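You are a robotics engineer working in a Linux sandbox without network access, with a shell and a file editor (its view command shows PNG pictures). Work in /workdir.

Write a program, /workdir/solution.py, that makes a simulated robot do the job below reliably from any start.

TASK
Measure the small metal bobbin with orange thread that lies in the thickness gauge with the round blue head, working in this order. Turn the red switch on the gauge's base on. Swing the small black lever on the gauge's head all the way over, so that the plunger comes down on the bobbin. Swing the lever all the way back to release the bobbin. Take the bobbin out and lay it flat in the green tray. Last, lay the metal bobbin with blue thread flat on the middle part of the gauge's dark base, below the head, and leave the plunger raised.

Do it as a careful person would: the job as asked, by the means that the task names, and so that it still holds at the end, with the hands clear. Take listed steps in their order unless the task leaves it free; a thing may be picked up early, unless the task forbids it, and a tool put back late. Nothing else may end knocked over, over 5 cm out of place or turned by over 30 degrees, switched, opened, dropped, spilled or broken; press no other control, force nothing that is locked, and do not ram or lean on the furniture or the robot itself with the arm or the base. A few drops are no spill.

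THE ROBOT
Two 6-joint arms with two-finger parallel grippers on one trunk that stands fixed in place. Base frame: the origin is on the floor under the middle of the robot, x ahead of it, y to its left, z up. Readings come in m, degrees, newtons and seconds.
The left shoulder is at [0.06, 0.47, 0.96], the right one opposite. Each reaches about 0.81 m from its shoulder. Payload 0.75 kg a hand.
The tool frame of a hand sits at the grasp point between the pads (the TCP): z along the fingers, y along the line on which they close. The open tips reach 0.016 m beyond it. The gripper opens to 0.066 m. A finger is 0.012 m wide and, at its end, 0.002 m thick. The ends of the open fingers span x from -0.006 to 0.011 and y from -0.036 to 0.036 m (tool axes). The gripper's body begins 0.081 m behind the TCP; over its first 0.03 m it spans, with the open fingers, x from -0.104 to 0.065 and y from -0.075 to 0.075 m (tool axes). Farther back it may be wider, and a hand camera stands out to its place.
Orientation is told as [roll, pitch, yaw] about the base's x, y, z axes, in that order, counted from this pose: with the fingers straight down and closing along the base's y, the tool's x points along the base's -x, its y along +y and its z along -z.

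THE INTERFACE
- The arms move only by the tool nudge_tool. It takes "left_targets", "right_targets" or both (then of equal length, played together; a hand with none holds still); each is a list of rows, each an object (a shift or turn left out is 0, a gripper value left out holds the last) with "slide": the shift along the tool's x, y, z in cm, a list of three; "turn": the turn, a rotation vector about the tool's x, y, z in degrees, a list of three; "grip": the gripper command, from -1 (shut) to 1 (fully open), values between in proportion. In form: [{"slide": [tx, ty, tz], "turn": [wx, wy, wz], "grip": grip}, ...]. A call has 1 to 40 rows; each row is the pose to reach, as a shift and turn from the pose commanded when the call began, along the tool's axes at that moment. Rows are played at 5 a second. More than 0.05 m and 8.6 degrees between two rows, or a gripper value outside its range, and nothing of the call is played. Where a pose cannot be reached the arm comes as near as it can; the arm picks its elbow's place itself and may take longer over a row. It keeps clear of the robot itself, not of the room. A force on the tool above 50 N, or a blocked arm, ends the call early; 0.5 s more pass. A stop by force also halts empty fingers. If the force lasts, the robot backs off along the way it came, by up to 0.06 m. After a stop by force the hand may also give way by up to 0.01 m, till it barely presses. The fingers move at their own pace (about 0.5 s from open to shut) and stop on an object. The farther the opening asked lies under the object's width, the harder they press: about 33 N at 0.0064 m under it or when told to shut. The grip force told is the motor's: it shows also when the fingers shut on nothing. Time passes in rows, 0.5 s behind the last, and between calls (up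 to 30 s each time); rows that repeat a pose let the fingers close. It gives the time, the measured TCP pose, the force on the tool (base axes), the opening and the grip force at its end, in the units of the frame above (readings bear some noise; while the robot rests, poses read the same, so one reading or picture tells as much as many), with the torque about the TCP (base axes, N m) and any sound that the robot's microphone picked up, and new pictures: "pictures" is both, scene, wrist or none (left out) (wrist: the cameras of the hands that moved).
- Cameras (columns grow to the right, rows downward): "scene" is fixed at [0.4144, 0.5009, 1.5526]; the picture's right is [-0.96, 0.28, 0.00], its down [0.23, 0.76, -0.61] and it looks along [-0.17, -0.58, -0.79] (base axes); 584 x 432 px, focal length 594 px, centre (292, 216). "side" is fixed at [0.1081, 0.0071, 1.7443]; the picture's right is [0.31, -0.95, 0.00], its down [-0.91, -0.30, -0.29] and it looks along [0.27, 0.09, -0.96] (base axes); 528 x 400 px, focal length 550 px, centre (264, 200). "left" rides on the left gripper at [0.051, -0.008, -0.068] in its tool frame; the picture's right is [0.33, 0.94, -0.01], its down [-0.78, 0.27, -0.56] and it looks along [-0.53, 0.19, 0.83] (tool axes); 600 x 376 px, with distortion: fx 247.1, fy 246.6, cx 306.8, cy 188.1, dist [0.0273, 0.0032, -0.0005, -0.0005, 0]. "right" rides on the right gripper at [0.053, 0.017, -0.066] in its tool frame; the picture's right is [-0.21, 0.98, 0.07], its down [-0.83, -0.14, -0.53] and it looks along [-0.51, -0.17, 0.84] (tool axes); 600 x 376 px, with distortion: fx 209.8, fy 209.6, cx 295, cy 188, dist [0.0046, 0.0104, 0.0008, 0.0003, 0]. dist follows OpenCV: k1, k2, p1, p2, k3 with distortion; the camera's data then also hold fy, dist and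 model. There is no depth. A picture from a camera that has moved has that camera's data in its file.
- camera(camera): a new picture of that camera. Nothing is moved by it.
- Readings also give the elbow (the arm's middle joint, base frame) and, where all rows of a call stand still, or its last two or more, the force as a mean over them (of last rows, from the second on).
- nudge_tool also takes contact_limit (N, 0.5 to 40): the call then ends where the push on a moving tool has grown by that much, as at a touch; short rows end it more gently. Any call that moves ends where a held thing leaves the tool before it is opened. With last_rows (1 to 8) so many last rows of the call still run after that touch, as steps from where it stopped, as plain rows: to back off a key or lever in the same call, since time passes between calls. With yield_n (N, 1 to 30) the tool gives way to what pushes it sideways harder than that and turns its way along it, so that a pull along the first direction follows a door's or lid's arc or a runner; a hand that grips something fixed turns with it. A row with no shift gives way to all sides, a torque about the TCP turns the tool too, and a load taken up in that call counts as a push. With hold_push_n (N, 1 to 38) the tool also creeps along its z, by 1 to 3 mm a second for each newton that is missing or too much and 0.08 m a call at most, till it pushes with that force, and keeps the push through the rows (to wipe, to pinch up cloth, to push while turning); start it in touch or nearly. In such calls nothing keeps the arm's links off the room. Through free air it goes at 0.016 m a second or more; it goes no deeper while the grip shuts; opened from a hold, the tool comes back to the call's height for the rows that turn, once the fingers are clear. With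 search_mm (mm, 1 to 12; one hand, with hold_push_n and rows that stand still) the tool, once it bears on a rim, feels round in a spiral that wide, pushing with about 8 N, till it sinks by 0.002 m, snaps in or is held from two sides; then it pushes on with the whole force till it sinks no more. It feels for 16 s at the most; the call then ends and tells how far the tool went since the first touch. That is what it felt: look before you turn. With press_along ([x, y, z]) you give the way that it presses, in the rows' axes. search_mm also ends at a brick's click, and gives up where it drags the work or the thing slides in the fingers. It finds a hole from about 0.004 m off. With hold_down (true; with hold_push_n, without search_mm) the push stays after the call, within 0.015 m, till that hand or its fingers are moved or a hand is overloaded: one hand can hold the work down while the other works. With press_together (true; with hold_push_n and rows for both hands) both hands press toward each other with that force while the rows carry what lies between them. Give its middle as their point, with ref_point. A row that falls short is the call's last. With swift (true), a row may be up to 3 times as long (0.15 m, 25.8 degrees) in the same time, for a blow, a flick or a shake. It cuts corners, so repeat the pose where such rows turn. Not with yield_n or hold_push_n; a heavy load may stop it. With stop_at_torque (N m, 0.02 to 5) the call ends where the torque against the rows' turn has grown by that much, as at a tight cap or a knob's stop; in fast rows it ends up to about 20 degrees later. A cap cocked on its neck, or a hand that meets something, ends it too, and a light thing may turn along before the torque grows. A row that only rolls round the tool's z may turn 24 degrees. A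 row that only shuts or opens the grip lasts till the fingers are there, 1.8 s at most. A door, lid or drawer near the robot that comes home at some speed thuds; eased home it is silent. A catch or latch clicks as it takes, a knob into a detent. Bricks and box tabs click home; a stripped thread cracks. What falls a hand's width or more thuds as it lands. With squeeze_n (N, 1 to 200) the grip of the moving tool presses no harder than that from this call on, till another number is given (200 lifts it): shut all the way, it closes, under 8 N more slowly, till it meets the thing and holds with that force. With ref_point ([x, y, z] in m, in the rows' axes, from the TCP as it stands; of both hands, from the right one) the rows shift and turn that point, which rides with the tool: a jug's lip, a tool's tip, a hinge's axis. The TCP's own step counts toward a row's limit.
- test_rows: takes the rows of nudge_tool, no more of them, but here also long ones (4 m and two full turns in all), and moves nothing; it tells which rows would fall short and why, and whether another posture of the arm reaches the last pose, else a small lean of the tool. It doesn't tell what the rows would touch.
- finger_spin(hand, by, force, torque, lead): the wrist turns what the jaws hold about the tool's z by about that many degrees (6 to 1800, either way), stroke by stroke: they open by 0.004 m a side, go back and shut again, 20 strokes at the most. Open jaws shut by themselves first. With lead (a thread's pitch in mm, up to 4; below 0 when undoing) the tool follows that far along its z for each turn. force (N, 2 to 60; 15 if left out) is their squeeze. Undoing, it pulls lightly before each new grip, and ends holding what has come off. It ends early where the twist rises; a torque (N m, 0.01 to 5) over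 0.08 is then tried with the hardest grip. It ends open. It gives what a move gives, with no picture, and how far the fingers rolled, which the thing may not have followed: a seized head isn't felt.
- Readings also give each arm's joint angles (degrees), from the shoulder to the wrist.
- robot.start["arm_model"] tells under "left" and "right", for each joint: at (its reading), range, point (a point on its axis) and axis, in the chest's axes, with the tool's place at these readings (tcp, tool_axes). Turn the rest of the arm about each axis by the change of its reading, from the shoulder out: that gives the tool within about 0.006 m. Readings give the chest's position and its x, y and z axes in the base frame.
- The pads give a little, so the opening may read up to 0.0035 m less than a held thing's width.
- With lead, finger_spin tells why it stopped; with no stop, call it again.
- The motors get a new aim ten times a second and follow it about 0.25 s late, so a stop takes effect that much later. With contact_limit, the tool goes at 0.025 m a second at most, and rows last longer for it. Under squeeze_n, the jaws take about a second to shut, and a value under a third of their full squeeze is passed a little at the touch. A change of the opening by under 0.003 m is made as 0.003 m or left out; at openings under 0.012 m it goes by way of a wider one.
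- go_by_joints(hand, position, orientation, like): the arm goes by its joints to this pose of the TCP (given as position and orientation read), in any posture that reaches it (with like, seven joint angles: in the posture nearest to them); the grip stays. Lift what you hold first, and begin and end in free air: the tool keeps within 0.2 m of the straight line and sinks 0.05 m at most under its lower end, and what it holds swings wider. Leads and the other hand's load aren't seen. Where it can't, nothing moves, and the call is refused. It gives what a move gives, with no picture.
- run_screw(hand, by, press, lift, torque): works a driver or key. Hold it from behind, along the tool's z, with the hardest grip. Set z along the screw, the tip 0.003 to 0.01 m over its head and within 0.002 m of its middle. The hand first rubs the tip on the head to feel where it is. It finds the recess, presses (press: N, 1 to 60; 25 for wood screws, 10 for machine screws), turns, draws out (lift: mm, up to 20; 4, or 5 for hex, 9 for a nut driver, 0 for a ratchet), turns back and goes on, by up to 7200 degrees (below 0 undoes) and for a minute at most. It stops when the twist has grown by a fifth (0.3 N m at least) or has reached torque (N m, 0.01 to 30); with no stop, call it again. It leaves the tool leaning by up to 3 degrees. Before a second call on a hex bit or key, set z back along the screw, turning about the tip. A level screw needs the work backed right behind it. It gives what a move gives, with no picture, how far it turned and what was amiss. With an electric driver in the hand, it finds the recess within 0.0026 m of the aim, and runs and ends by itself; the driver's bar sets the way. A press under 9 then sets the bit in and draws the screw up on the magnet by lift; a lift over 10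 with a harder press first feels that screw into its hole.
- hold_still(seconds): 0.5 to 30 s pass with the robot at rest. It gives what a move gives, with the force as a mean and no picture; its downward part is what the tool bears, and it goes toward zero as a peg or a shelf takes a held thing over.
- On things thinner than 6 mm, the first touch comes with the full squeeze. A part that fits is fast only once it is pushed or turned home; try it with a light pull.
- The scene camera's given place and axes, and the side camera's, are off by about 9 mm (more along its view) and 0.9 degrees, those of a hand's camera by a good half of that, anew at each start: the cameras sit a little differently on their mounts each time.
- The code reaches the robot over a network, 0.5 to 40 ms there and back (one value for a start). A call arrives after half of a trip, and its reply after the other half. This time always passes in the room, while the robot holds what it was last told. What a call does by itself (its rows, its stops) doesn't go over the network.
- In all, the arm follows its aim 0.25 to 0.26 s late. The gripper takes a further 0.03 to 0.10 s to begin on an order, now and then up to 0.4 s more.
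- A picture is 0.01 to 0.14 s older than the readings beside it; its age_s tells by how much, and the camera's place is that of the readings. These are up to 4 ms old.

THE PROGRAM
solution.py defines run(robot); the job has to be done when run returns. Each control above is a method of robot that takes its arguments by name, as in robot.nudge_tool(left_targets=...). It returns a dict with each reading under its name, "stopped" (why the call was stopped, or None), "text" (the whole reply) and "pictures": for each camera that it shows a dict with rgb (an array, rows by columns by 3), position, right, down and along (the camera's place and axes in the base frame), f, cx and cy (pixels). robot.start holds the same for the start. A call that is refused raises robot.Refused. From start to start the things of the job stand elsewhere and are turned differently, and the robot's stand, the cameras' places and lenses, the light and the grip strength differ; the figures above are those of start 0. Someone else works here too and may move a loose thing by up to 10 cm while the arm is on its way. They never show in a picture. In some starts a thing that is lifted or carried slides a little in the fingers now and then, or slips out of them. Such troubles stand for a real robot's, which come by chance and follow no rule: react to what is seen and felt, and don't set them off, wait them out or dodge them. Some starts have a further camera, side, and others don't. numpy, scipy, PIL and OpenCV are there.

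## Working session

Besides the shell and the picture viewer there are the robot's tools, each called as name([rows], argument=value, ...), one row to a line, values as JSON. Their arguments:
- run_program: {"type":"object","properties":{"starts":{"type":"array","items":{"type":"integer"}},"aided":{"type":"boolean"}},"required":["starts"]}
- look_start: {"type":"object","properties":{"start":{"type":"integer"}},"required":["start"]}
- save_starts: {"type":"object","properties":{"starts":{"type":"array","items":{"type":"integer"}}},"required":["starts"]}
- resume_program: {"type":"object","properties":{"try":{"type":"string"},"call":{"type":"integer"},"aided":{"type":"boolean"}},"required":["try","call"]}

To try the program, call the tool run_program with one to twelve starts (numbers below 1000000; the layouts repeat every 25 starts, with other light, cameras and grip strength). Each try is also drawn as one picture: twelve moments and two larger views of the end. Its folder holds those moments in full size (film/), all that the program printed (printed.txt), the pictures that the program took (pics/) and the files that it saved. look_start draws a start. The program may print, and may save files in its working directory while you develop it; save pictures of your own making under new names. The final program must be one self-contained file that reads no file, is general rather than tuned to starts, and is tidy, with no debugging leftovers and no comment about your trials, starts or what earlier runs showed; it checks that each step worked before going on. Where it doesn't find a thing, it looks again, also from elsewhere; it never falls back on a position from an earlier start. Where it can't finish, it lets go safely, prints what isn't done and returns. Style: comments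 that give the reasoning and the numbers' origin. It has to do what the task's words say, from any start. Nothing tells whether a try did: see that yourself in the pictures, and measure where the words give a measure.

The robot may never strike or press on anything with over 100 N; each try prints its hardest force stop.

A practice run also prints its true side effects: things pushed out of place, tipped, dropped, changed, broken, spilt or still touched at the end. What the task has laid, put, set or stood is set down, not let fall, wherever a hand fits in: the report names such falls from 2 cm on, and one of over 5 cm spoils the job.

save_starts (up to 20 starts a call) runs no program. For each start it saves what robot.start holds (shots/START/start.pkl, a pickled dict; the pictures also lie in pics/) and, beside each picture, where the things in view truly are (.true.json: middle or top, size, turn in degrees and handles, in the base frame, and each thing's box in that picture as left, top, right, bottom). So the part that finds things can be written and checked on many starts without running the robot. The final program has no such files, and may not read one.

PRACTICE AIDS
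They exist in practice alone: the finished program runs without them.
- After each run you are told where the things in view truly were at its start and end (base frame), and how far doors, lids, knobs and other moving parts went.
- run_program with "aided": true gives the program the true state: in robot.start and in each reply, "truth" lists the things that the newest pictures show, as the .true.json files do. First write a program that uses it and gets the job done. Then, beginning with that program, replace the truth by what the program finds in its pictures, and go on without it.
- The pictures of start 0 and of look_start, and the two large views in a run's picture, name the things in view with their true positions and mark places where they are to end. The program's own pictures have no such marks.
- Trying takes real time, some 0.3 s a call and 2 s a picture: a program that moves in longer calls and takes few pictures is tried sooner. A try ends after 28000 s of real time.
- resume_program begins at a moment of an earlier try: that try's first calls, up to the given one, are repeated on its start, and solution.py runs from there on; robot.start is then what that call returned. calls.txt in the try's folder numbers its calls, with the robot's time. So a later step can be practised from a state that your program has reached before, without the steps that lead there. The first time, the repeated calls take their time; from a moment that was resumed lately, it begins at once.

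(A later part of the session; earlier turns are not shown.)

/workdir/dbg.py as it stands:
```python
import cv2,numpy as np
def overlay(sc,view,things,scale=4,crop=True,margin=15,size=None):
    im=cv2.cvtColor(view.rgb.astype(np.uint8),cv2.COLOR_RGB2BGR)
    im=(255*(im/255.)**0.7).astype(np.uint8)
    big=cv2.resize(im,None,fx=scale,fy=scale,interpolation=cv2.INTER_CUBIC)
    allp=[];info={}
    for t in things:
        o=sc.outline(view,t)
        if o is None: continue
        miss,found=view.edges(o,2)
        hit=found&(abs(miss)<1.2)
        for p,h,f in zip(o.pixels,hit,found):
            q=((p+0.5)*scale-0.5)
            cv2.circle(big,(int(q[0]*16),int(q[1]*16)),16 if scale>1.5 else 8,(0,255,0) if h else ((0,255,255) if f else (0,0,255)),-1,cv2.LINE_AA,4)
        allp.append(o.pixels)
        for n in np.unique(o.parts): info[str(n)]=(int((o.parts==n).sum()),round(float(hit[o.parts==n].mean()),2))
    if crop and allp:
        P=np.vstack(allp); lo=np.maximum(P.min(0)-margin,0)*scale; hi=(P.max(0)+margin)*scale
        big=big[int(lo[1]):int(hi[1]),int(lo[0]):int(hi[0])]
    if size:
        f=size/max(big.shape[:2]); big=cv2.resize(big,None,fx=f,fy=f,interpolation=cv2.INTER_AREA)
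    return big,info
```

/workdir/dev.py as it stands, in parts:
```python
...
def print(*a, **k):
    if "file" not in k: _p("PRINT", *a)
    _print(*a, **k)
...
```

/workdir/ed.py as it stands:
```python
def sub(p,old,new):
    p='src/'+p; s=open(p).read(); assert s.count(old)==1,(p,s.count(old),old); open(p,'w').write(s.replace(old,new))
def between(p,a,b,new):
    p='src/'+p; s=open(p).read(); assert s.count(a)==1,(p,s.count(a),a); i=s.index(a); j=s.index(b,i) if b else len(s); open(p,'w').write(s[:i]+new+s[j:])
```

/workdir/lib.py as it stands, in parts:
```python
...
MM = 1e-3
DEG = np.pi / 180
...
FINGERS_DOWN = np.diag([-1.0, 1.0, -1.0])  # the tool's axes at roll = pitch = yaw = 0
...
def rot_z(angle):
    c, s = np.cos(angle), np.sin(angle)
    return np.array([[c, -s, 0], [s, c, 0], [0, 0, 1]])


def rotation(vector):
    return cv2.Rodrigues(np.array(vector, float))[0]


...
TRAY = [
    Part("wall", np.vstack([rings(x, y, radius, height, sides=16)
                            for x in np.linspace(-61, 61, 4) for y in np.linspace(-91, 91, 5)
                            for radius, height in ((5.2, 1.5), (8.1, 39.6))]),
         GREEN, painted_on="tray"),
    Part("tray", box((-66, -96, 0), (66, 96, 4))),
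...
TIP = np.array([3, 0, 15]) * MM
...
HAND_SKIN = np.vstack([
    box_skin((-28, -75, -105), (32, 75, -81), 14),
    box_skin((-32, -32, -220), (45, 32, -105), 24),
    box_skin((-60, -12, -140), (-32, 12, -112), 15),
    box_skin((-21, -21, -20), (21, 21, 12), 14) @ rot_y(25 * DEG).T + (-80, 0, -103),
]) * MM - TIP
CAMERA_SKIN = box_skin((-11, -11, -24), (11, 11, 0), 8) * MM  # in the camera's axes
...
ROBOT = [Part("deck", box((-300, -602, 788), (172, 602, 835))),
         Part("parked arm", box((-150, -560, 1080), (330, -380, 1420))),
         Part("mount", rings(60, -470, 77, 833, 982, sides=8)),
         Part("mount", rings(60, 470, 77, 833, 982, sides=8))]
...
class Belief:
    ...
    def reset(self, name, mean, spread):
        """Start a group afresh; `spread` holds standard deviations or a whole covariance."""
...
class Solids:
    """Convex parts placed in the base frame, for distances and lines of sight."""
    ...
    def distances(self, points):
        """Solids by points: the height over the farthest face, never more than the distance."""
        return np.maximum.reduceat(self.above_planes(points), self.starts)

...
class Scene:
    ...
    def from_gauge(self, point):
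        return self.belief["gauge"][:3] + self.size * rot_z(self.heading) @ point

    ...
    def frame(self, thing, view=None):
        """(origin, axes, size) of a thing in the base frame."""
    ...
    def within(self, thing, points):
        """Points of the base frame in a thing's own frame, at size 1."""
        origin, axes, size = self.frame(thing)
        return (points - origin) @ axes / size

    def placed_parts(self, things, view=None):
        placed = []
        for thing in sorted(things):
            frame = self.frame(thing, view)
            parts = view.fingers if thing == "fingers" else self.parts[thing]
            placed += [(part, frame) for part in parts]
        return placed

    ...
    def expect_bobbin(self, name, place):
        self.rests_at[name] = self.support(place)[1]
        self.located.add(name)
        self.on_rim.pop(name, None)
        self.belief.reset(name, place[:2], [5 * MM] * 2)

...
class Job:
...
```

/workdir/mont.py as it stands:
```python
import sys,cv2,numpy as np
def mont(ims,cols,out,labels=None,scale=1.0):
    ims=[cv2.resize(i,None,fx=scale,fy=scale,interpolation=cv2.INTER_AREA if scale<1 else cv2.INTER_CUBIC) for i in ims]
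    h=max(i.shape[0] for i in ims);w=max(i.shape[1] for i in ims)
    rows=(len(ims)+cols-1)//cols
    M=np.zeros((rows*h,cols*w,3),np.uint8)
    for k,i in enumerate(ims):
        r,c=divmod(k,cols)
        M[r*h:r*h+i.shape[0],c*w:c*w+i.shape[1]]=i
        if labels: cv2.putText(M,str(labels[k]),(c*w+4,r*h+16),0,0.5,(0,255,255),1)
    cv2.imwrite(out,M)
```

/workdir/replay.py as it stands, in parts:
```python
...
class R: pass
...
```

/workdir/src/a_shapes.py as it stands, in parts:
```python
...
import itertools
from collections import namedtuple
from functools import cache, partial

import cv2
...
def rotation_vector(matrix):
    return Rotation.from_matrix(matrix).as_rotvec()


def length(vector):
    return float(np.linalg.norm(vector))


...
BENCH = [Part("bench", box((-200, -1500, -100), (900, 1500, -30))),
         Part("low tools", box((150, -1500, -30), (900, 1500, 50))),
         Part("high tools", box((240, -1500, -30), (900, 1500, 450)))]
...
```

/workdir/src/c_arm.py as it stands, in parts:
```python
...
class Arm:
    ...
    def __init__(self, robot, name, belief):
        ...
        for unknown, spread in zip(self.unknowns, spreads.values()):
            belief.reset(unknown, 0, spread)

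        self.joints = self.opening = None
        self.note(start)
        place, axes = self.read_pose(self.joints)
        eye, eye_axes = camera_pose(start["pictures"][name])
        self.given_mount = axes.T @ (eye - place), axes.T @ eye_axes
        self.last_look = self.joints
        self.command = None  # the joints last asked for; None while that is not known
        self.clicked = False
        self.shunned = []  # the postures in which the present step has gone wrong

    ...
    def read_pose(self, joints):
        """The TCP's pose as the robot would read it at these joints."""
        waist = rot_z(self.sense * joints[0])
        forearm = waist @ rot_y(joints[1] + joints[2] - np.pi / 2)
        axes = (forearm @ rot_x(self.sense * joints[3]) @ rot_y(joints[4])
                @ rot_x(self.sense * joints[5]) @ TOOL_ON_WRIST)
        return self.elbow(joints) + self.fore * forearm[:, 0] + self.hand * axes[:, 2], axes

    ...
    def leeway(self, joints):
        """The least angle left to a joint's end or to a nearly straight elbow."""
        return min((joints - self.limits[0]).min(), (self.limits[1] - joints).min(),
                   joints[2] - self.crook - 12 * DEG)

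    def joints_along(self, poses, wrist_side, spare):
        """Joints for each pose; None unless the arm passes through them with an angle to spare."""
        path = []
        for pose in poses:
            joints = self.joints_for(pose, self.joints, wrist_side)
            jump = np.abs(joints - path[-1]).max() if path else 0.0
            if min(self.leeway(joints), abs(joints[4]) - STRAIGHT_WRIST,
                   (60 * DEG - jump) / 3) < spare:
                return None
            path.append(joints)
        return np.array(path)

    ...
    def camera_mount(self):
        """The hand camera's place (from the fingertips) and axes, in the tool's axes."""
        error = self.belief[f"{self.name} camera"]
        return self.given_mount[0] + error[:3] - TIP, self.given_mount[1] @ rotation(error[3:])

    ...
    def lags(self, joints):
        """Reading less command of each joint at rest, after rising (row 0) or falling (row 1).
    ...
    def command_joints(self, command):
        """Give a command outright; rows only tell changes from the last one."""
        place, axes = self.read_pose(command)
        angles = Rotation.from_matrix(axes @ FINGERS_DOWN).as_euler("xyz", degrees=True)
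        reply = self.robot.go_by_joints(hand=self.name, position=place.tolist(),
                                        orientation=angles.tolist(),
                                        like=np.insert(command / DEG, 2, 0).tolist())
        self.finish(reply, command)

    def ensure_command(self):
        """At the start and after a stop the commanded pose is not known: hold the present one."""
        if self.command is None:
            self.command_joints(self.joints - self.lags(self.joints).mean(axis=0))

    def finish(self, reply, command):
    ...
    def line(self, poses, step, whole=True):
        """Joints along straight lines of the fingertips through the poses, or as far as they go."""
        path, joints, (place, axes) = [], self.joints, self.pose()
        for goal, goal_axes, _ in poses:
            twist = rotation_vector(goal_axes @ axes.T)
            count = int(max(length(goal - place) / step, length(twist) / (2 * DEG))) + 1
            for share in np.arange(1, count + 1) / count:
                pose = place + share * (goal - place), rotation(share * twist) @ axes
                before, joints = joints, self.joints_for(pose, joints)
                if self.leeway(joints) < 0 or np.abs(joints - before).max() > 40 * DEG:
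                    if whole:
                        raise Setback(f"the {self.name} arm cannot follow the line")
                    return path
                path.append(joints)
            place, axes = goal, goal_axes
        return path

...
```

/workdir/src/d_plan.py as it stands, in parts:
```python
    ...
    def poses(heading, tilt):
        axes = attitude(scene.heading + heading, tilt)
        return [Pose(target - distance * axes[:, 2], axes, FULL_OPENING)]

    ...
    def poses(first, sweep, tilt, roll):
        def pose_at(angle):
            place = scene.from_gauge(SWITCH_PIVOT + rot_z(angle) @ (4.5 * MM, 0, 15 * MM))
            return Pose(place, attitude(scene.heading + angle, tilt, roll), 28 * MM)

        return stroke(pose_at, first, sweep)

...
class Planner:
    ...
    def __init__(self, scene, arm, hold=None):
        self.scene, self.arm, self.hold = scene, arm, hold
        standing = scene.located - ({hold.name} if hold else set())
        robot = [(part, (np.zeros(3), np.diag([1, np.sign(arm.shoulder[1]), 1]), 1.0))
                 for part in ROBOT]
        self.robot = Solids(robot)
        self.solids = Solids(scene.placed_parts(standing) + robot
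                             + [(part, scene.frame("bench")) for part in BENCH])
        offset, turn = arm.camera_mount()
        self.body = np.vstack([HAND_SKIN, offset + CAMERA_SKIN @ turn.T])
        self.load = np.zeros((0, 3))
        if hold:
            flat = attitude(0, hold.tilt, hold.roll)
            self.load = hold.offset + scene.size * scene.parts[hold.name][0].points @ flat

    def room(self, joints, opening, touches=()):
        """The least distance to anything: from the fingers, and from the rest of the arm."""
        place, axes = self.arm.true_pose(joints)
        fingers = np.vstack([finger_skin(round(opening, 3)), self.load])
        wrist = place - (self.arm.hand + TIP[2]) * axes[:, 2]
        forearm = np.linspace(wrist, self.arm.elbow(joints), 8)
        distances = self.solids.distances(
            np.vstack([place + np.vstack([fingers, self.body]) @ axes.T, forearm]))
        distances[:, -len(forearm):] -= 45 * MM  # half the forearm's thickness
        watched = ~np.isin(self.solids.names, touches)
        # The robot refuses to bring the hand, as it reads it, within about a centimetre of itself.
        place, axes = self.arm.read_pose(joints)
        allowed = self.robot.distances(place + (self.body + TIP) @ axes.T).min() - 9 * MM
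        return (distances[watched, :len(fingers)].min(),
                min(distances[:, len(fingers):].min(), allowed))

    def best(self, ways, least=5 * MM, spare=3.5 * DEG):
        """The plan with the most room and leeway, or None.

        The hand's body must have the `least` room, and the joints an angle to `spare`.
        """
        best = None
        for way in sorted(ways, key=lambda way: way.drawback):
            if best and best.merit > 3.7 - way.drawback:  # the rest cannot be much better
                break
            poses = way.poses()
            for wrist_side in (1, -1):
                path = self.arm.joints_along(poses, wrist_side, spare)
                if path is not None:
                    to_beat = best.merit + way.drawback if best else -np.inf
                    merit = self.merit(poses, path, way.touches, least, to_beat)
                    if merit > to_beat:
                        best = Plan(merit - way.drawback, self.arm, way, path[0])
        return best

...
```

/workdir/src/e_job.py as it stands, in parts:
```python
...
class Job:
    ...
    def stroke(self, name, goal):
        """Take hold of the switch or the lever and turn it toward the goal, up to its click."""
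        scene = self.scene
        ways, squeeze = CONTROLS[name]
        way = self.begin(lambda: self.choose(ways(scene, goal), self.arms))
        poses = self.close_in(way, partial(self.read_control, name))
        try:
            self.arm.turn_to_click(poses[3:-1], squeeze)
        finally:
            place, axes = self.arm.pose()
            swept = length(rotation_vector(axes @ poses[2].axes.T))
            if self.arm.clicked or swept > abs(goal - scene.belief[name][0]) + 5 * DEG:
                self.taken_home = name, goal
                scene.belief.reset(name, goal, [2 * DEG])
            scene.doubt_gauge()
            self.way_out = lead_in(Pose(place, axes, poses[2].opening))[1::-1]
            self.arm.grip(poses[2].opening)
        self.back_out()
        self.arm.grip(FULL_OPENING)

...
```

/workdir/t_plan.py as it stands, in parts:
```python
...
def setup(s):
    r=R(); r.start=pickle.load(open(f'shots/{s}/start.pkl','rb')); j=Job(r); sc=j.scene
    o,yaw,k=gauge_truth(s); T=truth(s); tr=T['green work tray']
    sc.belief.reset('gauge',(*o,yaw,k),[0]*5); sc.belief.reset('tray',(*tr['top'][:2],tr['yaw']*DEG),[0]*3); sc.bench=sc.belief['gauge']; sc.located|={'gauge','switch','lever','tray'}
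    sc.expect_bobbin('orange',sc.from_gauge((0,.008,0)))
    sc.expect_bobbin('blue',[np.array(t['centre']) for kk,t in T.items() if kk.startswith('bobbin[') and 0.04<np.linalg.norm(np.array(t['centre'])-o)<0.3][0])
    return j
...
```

```bash
cd /workdir && export OMP_NUM_THREADS=1 && grep -E "PLAN|TEXT|PRINT|TURN|REFUSED" runs/021_start507/dev.txt | cut -c1-260 | head -24; cat > t_short.py <<'E'
from replay import *
import re
# model distance of each commanded row to the robot's own body, and whether the robot accepted it
ok=[];bad=[]
for d in sorted(glob.glob('runs/01[0-9]_*')+glob.glob('runs/02*')):
    try: st,log,S=pickle.load(open(d+'/log.pkl','rb'))
    except Exception as e: continue
    r=R(); r.start=st; j=Job(r); cmd={}
    for i,(n,kw,rep) in enumerate(log):
        if isinstance(rep,str): continue
        if n=='go_by_joints': cmd[kw['hand']]=np.array(kw['position']),Rotation.from_euler('xyz',kw['orientation'],degrees=True).as_matrix()@FINGERS_DOWN
        if n=='nudge_tool':
            h='left' if 'left_targets' in kw else 'right'; a=j.arms[h=='right']; o,A=cmd[h]
            sol=Solids([(p,(np.zeros(3),np.eye(3),1.)) for p in ROBOT if p.name!='parked arm']); off,turn=a.given_mount
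            body=np.vstack([HAND_SKIN+TIP,off+CAMERA_SKIN@turn.T])
            m=re.search(r'\(row (\d+): the arm would meet.*short by ([\d.]+)',rep['text']); best=None
            for k,row in enumerate(kw[h+'_targets']):
                p,B=o+A@np.array(row['slide'])/100,A@rotation(np.array(row['turn'])*DEG)
                if p[0]<0.45 or m:
                    D=sol.distances(p+body@B.T); s,b=np.unravel_index(D.argmin(),D.shape); w=sol.distances((p-a.hand*B[:,2])[None]).min()
                    rec=(round(float(D.min()/MM),1),d[5:],i+1,k+1,str(sol.names[s]),(body[b]/MM).round().astype(int).tolist(),((p+B@body[b])/MM).round().astype(int).tolist(),round(float(w/MM)))
                    if m and k+1==int(m.group(1)): bad.append(rec+(m.group(2),))
                    elif not m or k+1<int(m.group(1)): best=min(best or rec,rec)
            if best: ok.append(best)
            cmd[h]=p,B
print('BAD');[print(b) for b in bad]
seen=set();print('OK')
for o in sorted(ok):
    if (o[1],tuple(o[5])) not in seen and len(seen)<14: seen.add((o[1],tuple(o[5]))); print(o)
E
python3 t_short.py
```

```text
[2] PLAN right viewing_ways 3.8 [ 0. 65.] q [ 91.  39.  69. -65.  87. -71.]
[9] PLAN right viewing_ways 4.3 [ 0. 65.] q [ 84.  41.  72. -66.  77. -72.]
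[11] PLAN right switch_ways 1.8 [ 45. -70.  52. 180.] q [ 64.  22. 124.  54. -26. 144.]
[42] TURN 4:4 7:8 11:12 15:15 19:19 23:23 27:27 31:31 35:35 39:39 43:43 46:47 50:50 54:54 58:58 62:62 66:66 70:71 ([70.6, 70.0], ([0.0, 0.0, 0.0], 0.0))
[44] TEXT nudge_tool None ["right hand out of reach, approached as far as the arm can: row 12 (row 12: the arm would meet the robot's body; short by 0.015 m and 2.0 degrees)"]
[44] PRINT Starting the step over: the right arm was held up (fell short).
[44] PLAN right switch_ways 1.9 [ 47.7 -72.7  52.  180. ] q [ 63.  22. 125.  44. -24. 150.]
[64] TEXT nudge_tool None ['heard: click']
[65] TURN 4:74 7:78 11:82 14:85 17:89* 20:90* ([90.0, 70.0], ([0.0, 0.0, 0.0], -1.0))
[67] TEXT nudge_tool None ["right hand out of reach, approached as far as the arm can: row 12 (row 12: the arm would meet the robot's body; short by 0.003 m and 0.0 degrees)"]
[67] PRINT Starting the step over: the right arm was held up (fell short).
[67] PLAN right viewing_ways 4.1 [75. 55.] q [ 41.  21. 131. 131.  30.  25.]
[73] PLAN right lever_ways 3.7 [-72.  -0.  20.   0. -90.] q [ 62.  32.  57.  -9.  62. -26.]
[105] TEXT nudge_tool None ['heard: click']
[106] TURN 4:68 7:66 11:62 15:58 19:54 23:50 27:45 31:40 35:36 39:33 42:29 46:26 49:22 53:18 57:14 61:10 64:6 68:3* 71:-0* ([90.0, -0.0], ([0.0, 1.0, 0.0], -1.0))
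[110] PLAN right lever_ways 3.7 [ 80.  -0.  30.   0. -90.] q [  82.   42.  101. -115.   68.   55.]
[136] TEXT nudge_tool None ['heard: click']
[137] TURN 3:2 7:5 10:8 14:11 18:15 22:19 26:23 30:28 33:33 38:37 41:40 45:44 49:48 52:52 56:57 60:61 64:65 68:68* 72:70* ([90.0, 70.0], ([0.0, 0.0, 0.0], -1.0))
[145] PLAN right viewing_ways 2.7 [15. 35.] q [ 83.  46.  59. -35.  66. -98.]
[149] PLAN right viewing_ways 4.0 [75. 55.] q [  41.   17.  126.  -57.  -29. -143.]
[154] PLAN right viewing_ways 3.6 [ 0. 45.] q [ 80.  42.  71. -47.  69. -78.]
[158] PLAN right picking_ways 4.0 [ 0.  54.  25.8] q [ 74.  55.  67. -61.  62. -70.]
[186] PLAN right picking_ways 4.2 [45.  24.  57.3] q [  70.   46.   66.  -15.   47. -142.]
[212] PRINT Done.
BAD
(11.7, '012_start19', 140, 12, 'deck', [-107, 21, -112], [184, 27, 825], 128, '0.004')
(10.0, '012_start19', 142, 1, 'deck', [-107, 21, -112], [182, 30, 831], 134, '0.003')
(10.1, '012_start19', 153, 17, 'deck', [-107, 21, -112], [182, 24, 820], 124, '0.004')
(10.7, '021_start507', 44, 12, 'deck', [-107, 21, -112], [183, 67, 820], 123, '0.015')
(9.7, '021_start507', 67, 12, 'deck', [-107, -21, -112], [182, -80, 829], 132, '0.003')
OK
(7.6, '012_start13', 197, 6, 'deck', [-107, -21, -112], [180, -77, 838], 138)
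(9.4, '012_start4', 65, 12, 'deck', [78, -14, -77], [179, -4, 844], 145)
(11.3, '013_start7', 112, 1, 'deck', [-28, 75, -105], [181, 42, 846], 88)
(11.4, '012_start19', 140, 11, 'deck', [-107, 21, -112], [183, 35, 839], 143)
(11.4, '013_start7', 109, 16, 'deck', [-16, 75, -105], [182, 32, 846], 88)
(11.9, '021_start507', 46, 1, 'deck', [-107, 21, -112], [184, 68, 830], 133)
(13.2, '021_start507', 69, 1, 'deck', [-107, -21, -112], [185, -79, 821], 125)
(14.8, '012_start19', 16, 4, 'deck', [-107, -21, -112], [187, -252, 847], 150)
(15.1, '012_start13', 68, 4, 'deck', [32, 75, -81], [186, -160, 850], 112)
(15.5, '012_start13', 66, 3, 'deck', [32, 75, -93], [188, -155, 849], 103)
(15.9, '019_start304', 164, 23, 'deck', [45, -32, -128], [188, 54, 851], 93)
(16.1, '016_start204', 90, 16, 'deck', [32, 75, -105], [182, 10, 851], 95)
(16.4, '018_start304', 194, 1, 'deck', [45, 32, -151], [188, 92, 850], 82)
(16.6, '012_start13', 206, 2, 'deck', [-28, -75, -105], [189, 32, 837], 95)
```

```bash
cd /workdir && export OMP_NUM_THREADS=1 && python3 - <<'E'
from ed import *
sub("a_shapes.py","from collections import namedtuple\n","from collections import namedtuple\nfrom contextlib import suppress\n")
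sub("c_arm.py","""        self.last_look = self.joints
        self.command = None  # the joints last asked for; None while that is not known
""","""        offset, turn = self.camera_mount()
        self.body = np.vstack([HAND_SKIN, offset + CAMERA_SKIN @ turn.T])
        mirror = np.zeros(3), np.diag([1, np.sign(self.shoulder[1]), 1]), 1.0
        self.trunk_parts = [(part, mirror) for part in ROBOT]
        self.trunk = Solids(self.trunk_parts)
        self.last_look = self.joints
        self.command, self.command_known = None, False  # the joints last asked for
""")
sub("c_arm.py","""    def joints_along(self""",'''    def room_to_trunk(self, joints):
        """The robot refuses to bring the hand, as it reads it, within a centimetre of itself."""
        place, axes = self.read_pose(joints)
        return self.trunk.distances(place + (self.body + TIP) @ axes.T).min() - 11 * MM

    def joints_along(self''')
sub("c_arm.py","""like=np.insert(command / DEG, 2, 0).tolist())
""","""like=np.insert(command / DEG, 2, 0).tolist())
        self.command_known = True
""")
sub("c_arm.py","""        if self.command is None:
            self.command_joints(self.joints - self.lags(self.joints).mean(axis=0))
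""","""        if not self.command_known:
            self.command = self.joints - self.lags(self.joints).mean(axis=0)
            with suppress(self.robot.Refused):  # in a tight place the guess must do for one move
                self.command_joints(self.command)
""")
sub("c_arm.py","""            self.command = None
            raise""","""            self.command_known = False
            raise""")
sub("c_arm.py","""                if self.leeway(joints) < 0 or np.abs(joints - before).max() > 40 * DEG:
""","""                if (self.leeway(joints) < 0 or np.abs(joints - before).max() > 40 * DEG
                        or self.room_to_trunk(joints) < min(MM, self.room_to_trunk(before))):
""")
between("d_plan.py","        robot = [(part, (np.zeros(3)","        self.load = np.zeros","""        self.solids = Solids(scene.placed_parts(standing) + arm.trunk_parts
                             + [(part, scene.frame("bench")) for part in BENCH])
""")
sub("d_plan.py","np.vstack([fingers, self.body])","np.vstack([fingers, self.arm.body])")
between("d_plan.py","        # The robot refuses to bring","    def best(","""        return (distances[watched, :len(fingers)].min(),
                min(distances[:, len(fingers):].min(), self.arm.room_to_trunk(joints)))

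""")
sub("e_job.py","""            swept = length(rotation_vector(axes @ poses[2].axes.T))
            if self.arm.clicked or swept > abs(goal - scene.belief[name][0]) + 5 * DEG:
                self.taken_home = name, goal
                scene.belief.reset(name, goal, [2 * DEG])
""","""            needed = goal - scene.belief[name][0]
            left = abs(needed) - length(rotation_vector(axes @ poses[2].axes.T))
            if self.arm.clicked or left < -5 * DEG:
                self.taken_home, left = (name, goal), 0
            scene.belief.reset(name, goal - np.copysign(max(left, DEG), needed), [3 * DEG])
""")
E
./build.sh dev.py; grep -n "self.load = np.zeros" -B6 -A22 src/d_plan.py; cat t_plan.py par.sh
```

```text
unused [] long []
212-
213-    def __init__(self, scene, arm, hold=None):
214-        self.scene, self.arm, self.hold = scene, arm, hold
215-        standing = scene.located - ({hold.name} if hold else set())
216-        self.solids = Solids(scene.placed_parts(standing) + arm.trunk_parts
217-                             + [(part, scene.frame("bench")) for part in BENCH])
218:        self.load = np.zeros((0, 3))
219-        if hold:
220-            flat = attitude(0, hold.tilt, hold.roll)
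221-            self.load = hold.offset + scene.size * scene.parts[hold.name][0].points @ flat
222-
223-    def room(self, joints, opening, touches=()):
224-        """The least distance to anything: from the fingers, and from the rest of the arm."""
225-        place, axes = self.arm.true_pose(joints)
226-        fingers = np.vstack([finger_skin(round(opening, 3)), self.load])
227-        wrist = place - (self.arm.hand + TIP[2]) * axes[:, 2]
228-        forearm = np.linspace(wrist, self.arm.elbow(joints), 8)
229-        distances = self.solids.distances(
230-            np.vstack([place + np.vstack([fingers, self.arm.body]) @ axes.T, forearm]))
231-        distances[:, -len(forearm):] -= 45 * MM  # half the forearm's thickness
232-        watched = ~np.isin(self.solids.names, touches)
233-        return (distances[watched, :len(fingers)].min(),
234-                min(distances[:, len(fingers):].min(), self.arm.room_to_trunk(joints)))
235-
236-    def best(self, ways, least=5 * MM, spare=3.5 * DEG):
237-        """The plan with the most room and leeway, or None.
238-
239-        The hand's body must have the `least` room, and the joints an angle to `spare`.
240-        """
import sys,time,pickle
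from lib import *
from tab import truth,gauge_truth
np.set_printoptions(precision=0,suppress=True,linewidth=200)
class R: pass
def setup(s):
    r=R(); r.start=pickle.load(open(f'shots/{s}/start.pkl','rb')); j=Job(r); sc=j.scene
    o,yaw,k=gauge_truth(s); T=truth(s); tr=T['green work tray']
    sc.belief.reset('gauge',(*o,yaw,k),[0]*5); sc.belief.reset('tray',(*tr['top'][:2],tr['yaw']*DEG),[0]*3); sc.bench=sc.belief['gauge']; sc.located|={'gauge','switch','lever','tray'}
    sc.expect_bobbin('orange',sc.from_gauge((0,.008,0)))
    sc.expect_bobbin('blue',[np.array(t['centre']) for kk,t in T.items() if kk.startswith('bobbin[') and 0.04<np.linalg.norm(np.array(t['centre'])-o)<0.3][0])
    return j
def txt(j,b,hold=None):
    if b is None: return '-'
    arm=b.arm; pl=Planner(j.scene,arm,hold); P=b.way.poses(); path=arm.joints_along(P,np.sign(b.joints[4]),0); rm=np.min([pl.room(q,p.opening,b.way.touches) for q,p in zip(path,P)],0)
    return f"{arm.name[0]}{b.merit:.1f}{np.round(np.array(b.way.poses.args)/DEG).astype(int).tolist()}r{rm[0]*1000:.0f}/{rm[1]*1000:.0f}l{min(map(arm.leeway,path))/DEG:.0f}".replace(' ','')
if __name__=='__main__':
  for s in eval(sys.argv[1]):
    j=setup(s); sc=j.scene; out=[]; t0=time.time()
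    if 'S' in sys.argv[2]:
        for a in (45,10,-20,-35):
            sc.belief.reset('switch',a*DEG,[0]); out.append(txt(j,j.plan(switch_ways(sc,SWITCH_ON),j.arms)))
    if 'L' in sys.argv[2]:
        for now,goal in ((70,0),(0,70)):
            sc.belief.reset('lever',now*DEG,[0]); out+=[txt(j,j.plan(lever_ways(sc,goal*DEG),[a])) for a in j.arms]
    if 'B' in sys.argv[2]:
        sc.belief.reset('switch',SWITCH_ON,[0])
        for n,thing,spots in (('orange','tray',TRAY_SPOTS),('blue','gauge',ANVIL_SPOTS)):
          for leg in range(3):
            p=j.pick_plan(n,thing,spots) or j.plan([w for r in (CAMERA_UP,CAMERA_DOWN) for w in picking_ways(sc,n,40*DEG,r)],j.arms); out.append(n[0].upper()+txt(j,p))
            if not p: break
            P=p.way.poses(); j.arm=p.arm; p.arm.joints=p.arm.joints_along(P,np.sign(p.joints[4]),0)[-1]
            j.hold=h=Hold(n,P[3].axes.T@(sc.frame(n)[0]-P[3].place)*(1,0,1),*tilt_and_roll(P[3].axes)); sc.located.discard(n)
            c=j.carrying(thing,spots); direct=c is not None
            if not c:
                try: c=j.relaying(thing,spots)
                except Setback: pass
            l,C=c or (None,None)
            out.append(('>' if direct else 'RELAY')+txt(j,l,h)); j.hold=None
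            if l:
                Q=np.vstack([np.linspace(a,b,20) for a,b in zip([j.arm.joints]+C,C)]); T=sc.within('gauge',np.array([j.arm.true_pose(q)[0] for q in Q])); out.append(f'n{len(C)}z{T[:,2].max()*1000:.0f}x{T[:,0].min()*1000:.0f}'+'FLIP'*bool(Q[0,4]*Q[-1,4]<0))
                sc.expect_bobbin(n,l.way.poses()[3].place)
            if direct or not l: break
    print(s,*out,round(time.time()-t0),flush=True)
#!/bin/bash
export OMP_NUM_THREADS=1; s=$1; shift
python3 $s 'range(0,25,2)' "$@" > /tmp/a.txt 2>&1 & python3 $s 'range(1,25,2)' "$@" > /tmp/b.txt 2>&1; wait; cat /tmp/a.txt /tmp/b.txt | sort -n -s
```

```bash
cd /workdir && export OMP_NUM_THREADS=1 && cat > t_dist.py <<'E'
from t_plan import *
for s in range(25):
    j=setup(s); sc=j.scene; g=sc.belief['gauge']
    print(s,g*(1e3,1e3,1e3,1/DEG,100),'dist along heading',round(1000*g[:2]@rot_z(g[3])[:2,0]),'tray',sc.within('gauge',sc.frame('tray')[0])[:2]/MM,round((sc.belief['tray'][2]-g[3])/DEG%180),'blue',sc.within('gauge',sc.frame('blue')[0])[:2]/MM)
E
python3 t_dist.py
```

```text
0 [441.  31. 764.   5.  93.] dist along heading 442 tray [  41. -223.] 176 blue [-106.  165.]
1 [ 472. -211.  859.   -5.  103.] dist along heading 489 tray [ -29. -317.] 71 blue [-66. 167.]
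2 [507.  -5. 773.  -3.  94.] dist along heading 506 tray [ -30. -179.] 105 blue [-94. 199.]
3 [ 511. -157.  773.  -50.   93.] dist along heading 449 tray [ -20. -201.] 76 blue [-84. 111.]
4 [365.  62. 771.  -1.  94.] dist along heading 364 tray [  17. -264.] 174 blue [-129.   75.]
5 [417.  -5. 864.   4. 105.] dist along heading 415 tray [  11. -193.] 162 blue [-106.   85.]
6 [554.  33. 866.   4. 105.] dist along heading 555 tray [ -60. -238.] 104 blue [-123.  137.]
7 [409.  22. 768.  -4.  93.] dist along heading 407 tray [ -22. -271.] 144 blue [-82.  91.]
8 [584.  12. 799.   3.  97.] dist along heading 584 tray [ -18. -285.] 103 blue [-131.  145.]
9 [506.  -1. 774.  -2.  93.] dist along heading 505 tray [ -74. -291.] 47 blue [-109.  135.]
10 [711. 477. 791.   6.  96.] dist along heading 757 tray [ -37. -234.] 5 blue [-49. 139.]
11 [ 694. -504.  877.    6.  106.] dist along heading 637 tray [  -3. -195.] 52 blue [-73. 159.]
12 [ 697. -401.  788.   -5.   94.] dist along heading 730 tray [   5. -240.] 86 blue [-12. 154.]
13 [334. -86. 782.  -4.  94.] dist along heading 340 tray [ -16. -171.] 89 blue [-44. 154.]
14 [576. -12. 856.  -4. 103.] dist along heading 576 tray [  12. -310.] 94 blue [-64. 203.]
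15 [ 396. -156.  852.   -1.  103.] dist along heading 399 tray [  -8. -195.] 46 blue [ -9. 187.]
16 [643. 405. 809.  -5.  98.] dist along heading 606 tray [   3. -214.] 2 blue [-56. 150.]
17 [425.  86. 894.   1. 107.] dist along heading 427 tray [ -49. -305.] 25 blue [-69. 151.]
18 [425. 113. 772.   1.  94.] dist along heading 427 tray [   3. -312.] 5 blue [-103.   96.]
19 [ 386. -105.  765.   -7.   93.] dist along heading 396 tray [  21. -270.] 21 blue [-56.  91.]
20 [522. -63. 895.  -1. 107.] dist along heading 523 tray [ -47. -209.] 21 blue [-38.  87.]
21 [548.  -9. 882.   0. 106.] dist along heading 548 tray [ -17. -299.] 2 blue [-53. 201.]
22 [ 530. -532.  801.    1.   97.] dist along heading 521 tray [ -23. -256.] 159 blue [-12. 207.]
23 [494.  15. 775.  -1.  92.] dist along heading 494 tray [ -73. -243.] 19 blue [-31. 205.]
24 [505.  24. 769.   2.  92.] dist along heading 506 tray [  24. -280.] 2 blue [-116.  150.]
```

```bash
cd /workdir && export OMP_NUM_THREADS=1 && python3 - <<'E'
s=open('t_plan.py').read()
s=s.replace("def setup(s):\n","""def setup(s):
    if s>=1000:
        rng=np.random.default_rng(s); j=setup(s%25); sc=j.scene; g=sc.belief['gauge']; k=rng.uniform(.92,1.08)
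        g[:2]+=rng.uniform(-1,1,2)*(.03,.08); g[3]+=rng.uniform(-4,4)*DEG; g[4]=k; g[2]=.83*k+rng.uniform(-.01,.01)
        if s%25 in (7,9): a=rng.choice([-1,1])*rng.uniform(20,50)*DEG; g[:2]=rot_z(a)[:2,:2]@(g[:2]+(.05,0)); g[3]+=a
        g[0]=max(g[0],.335 if k<.96 else .385)
        sc.belief.reset('gauge',g,[0]*5); sc.bench=g
        while True:
            p=sc.from_gauge((rng.uniform(-.075,.04),rng.uniform(-.32,-.17),0)); sc.belief.reset('tray',(*p[:2],rng.uniform(0,3.14)),[0]*3)
            o,A,_=sc.frame('tray'); P=sc.within('gauge',o+k*TRAY[0].points@A.T)
            if P[:,1].max()<-.075 and P[:,0].max()<.14: break
        sc.expect_bobbin('orange',sc.from_gauge((0,.008,0))); sc.expect_bobbin('blue',sc.from_gauge((rng.uniform(-.135,-.005),rng.uniform(.08,.21),0)))
        return j
""")
s=s.replace("    print(s,*out,","    print(s,sc.belief['gauge'][[0,1,3,4]]*(1e3,1e3,1/DEG,100),*out,")
open('t_plan.py','w').write(s)
E
(timeout 570 python3 t_plan.py 'range(1000,1100,2)' SLB > /tmp/a.txt 2>&1 & timeout 570 python3 t_plan.py 'range(1001,1100,2)' SLB > /tmp/b.txt 2>&1; wait); cat /tmp/a.txt /tmp/b.txt | wc -l; head -3 /tmp/a.txt
```

```text
16
1000 [447.  26.   3. 100.] r1.5[30,-62,44,180]r12/18l12 r2.5[70,-75,60,0]r11/27l25 r2.6[70,-45,60,0]r11/27l36 r3.2[25,-30,44,180]r12/19l28 l3.9[-80,0,-20,0,90]r6/52l39 r3.5[-80,0,30,0,-90]r11/23l18 l3.8[80,0,-20,0,90]r6/58l42 r3.3[72,0,30,0,-90]r11/24l14 Or4.0[-10,54,57]r4/11l12 >r3.4[0,0,-45,40,57]r4/23l42 n2z48x-60 Bl4.6[30,40,57]r74/18l43 >l3.1[0,0,0,54,57]r2/14l26 n1z36x-67 33
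1002 [498.  34.  -4.  98.] r1.6[120,-110,60,0]r10/13l6 r2.5[70,-75,60,0]r10/27l14 r2.9[40,-45,44,180]r11/18l16 r3.3[25,-30,44,180]r11/18l16 l3.8[-80,0,-10,0,90]r6/29l32 r2.9[-80,0,40,0,-90]r11/15l15 l3.8[80,0,-10,0,90]r6/61l16 r2.7[72,0,40,0,-90]r11/16l11 Ol2.5[0,54,57]r4/9l23 RELAYl3.2[-3,-9,-30,40,57]r27/19l10 n2z44x-61 Or5.1[0,40,57]r10/18l32 >r3.8[0,2,-15,32,57]r4/20l40 n1z36x-50 Bl4.8[0,40,57]r33/18l36 >l2.9[0,0,0,54,57]r2/12l23 n1z36x-64 61
```

```bash
cd /workdir && export OMP_NUM_THREADS=1 && cat /tmp/a.txt /tmp/b.txt > /tmp/p0.txt; mkdir -p /tmp/w && cp lib.py t_plan.py tab.py /tmp/w/ && (nohup python3 /tmp/w/t_plan.py 'range(1016,1100)' SLB > /tmp/p1.txt 2>&1 &) ; cat > short.py <<'E'
import sys,re
for l in sys.stdin:
    print(re.sub(r'(?<=\d)\[[-\d,]+\]r[-\d]+/[-\d]+l[-\d]+','',l.strip()))
E
sort -n /tmp/p0.txt | python3 short.py
```

```text
1000 [447.  26.   3. 100.] r1.5 r2.5 r2.6 r3.2 l3.9 r3.5 l3.8 r3.3 Or4.0 >r3.4 n2z48x-60 Bl4.6 >l3.1 n1z36x-67 33
1001 [ 443. -261.   -2.  102.] r2.5 r3.5 r3.6 r3.6 l0.4 r3.6 l1.0 r3.5 Or3.8 >r3.4 n3z44x-82 Br5.5 >r2.9 n1z35x-117 40
1002 [498.  34.  -4.  98.] r1.6 r2.5 r2.9 r3.3 l3.8 r2.9 l3.8 r2.7 Ol2.5 RELAYl3.2 n2z44x-61 Or5.1 >r3.8 n1z36x-50 Bl4.8 >l2.9 n1z36x-64 61
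1003 [ 497. -158.  -49.   95.] r1.9 r3.2 r3.4 r3.4 l-2.8 r3.5 l1.8 r3.6 Or3.8 >r3.2 n1z46x-63 Br2.4 >r3.3 n3z42x-69 28
1005 [442. -39.   5.  93.] r2.1 r2.9 r3.0 r3.1 l3.6 r3.4 l3.7 r3.5 Or3.9 >r3.4 n3z48x-64 Br5.1 >r1.3 n3z44x-117 37
1007 [ 423. -227.  -40.   93.] r2.5 r2.5 r3.5 r3.5 l-1.9 r3.6 l1.6 r3.7 Or3.8 >r2.7 n3z45x-65 Br5.5 >r3.2 n1z38x-67 42
1009 [480. 268.  33.  93.] l1.7 l2.6 l3.3 l3.5 l3.7 - l3.8 - Ol2.3 >l1.3 n3z45x-64 Bl4.7 >l2.2 n3z61x-68FLIP 28
1011 [ 698. -550.    3.   97.] r1.8 r2.0 r2.8 r3.3 - r3.6 - r3.2 Or3.3 >r2.6 n3z126x-95FLIP Br5.7 >r2.9 n1z36x-51 37
1013 [385. -58.  -4. 105.] r2.9 r3.5 r3.5 r3.5 l3.9 r3.7 l3.8 r3.6 Or4.5 >r3.3 n3z34x-92 Br5.9 >r3.3 n1z33x-53 37
1015 [ 402. -134.   -4.   98.] r2.7 r2.9 r3.0 r3.1 l3.8 r3.7 l3.6 r3.6 Or3.5 >r3.1 n3z46x-56 Br4.6 >r1.0 n1z37x-98 46
1017 [444. 162.   2. 107.] l1.5 l2.3 l3.0 l3.4 l3.7 - l3.7 r0.6 Ol4.1 >l3.3 n1z38x-63 Bl5.6 >l3.8 n1z34x-98 34
1019 [ 380. -111.   -4.   95.] r2.1 r3.0 r3.1 r3.1 l3.8 r3.4 l2.8 r2.3 Or3.1 >r3.4 n3z93x-33 Br3.5 >r0.6 n1z33x-74 67
1021 [523.  69.  -3.  98.] l0.9 l2.2 r2.4 l3.0 l3.8 r1.5 l3.7 r1.9 Ol2.5 >l1.5 n3z47x-61 Bl5.1 >l3.1 n1z36x-131 35
1023 [518.  80.   1.  97.] l1.0 l2.2 r2.7 l3.2 l3.8 r0.8 l3.8 r1.9 Ol2.6 RELAYl3.4 n2z48x-62 Or5.0 >r3.9 n1z36x-50 Bl4.8 >l3.0 n1z37x-64 54
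1025 [448. -23.   3. 105.] r1.7 r3.2 r3.2 r3.2 l3.9 r3.5 l3.8 r3.3 Or4.0 >r3.3 n2z43x-56 Br5.2 >r2.9 n1z33x-59 35
1027 [510.   5.  -7.  92.] r0.8 r1.7 r2.6 r3.0 l3.8 r3.5 l3.7 r3.3 Or2.7 >r3.6 n1z44x-74 Bl4.4 >l3.0 n1z38x-68 32
```

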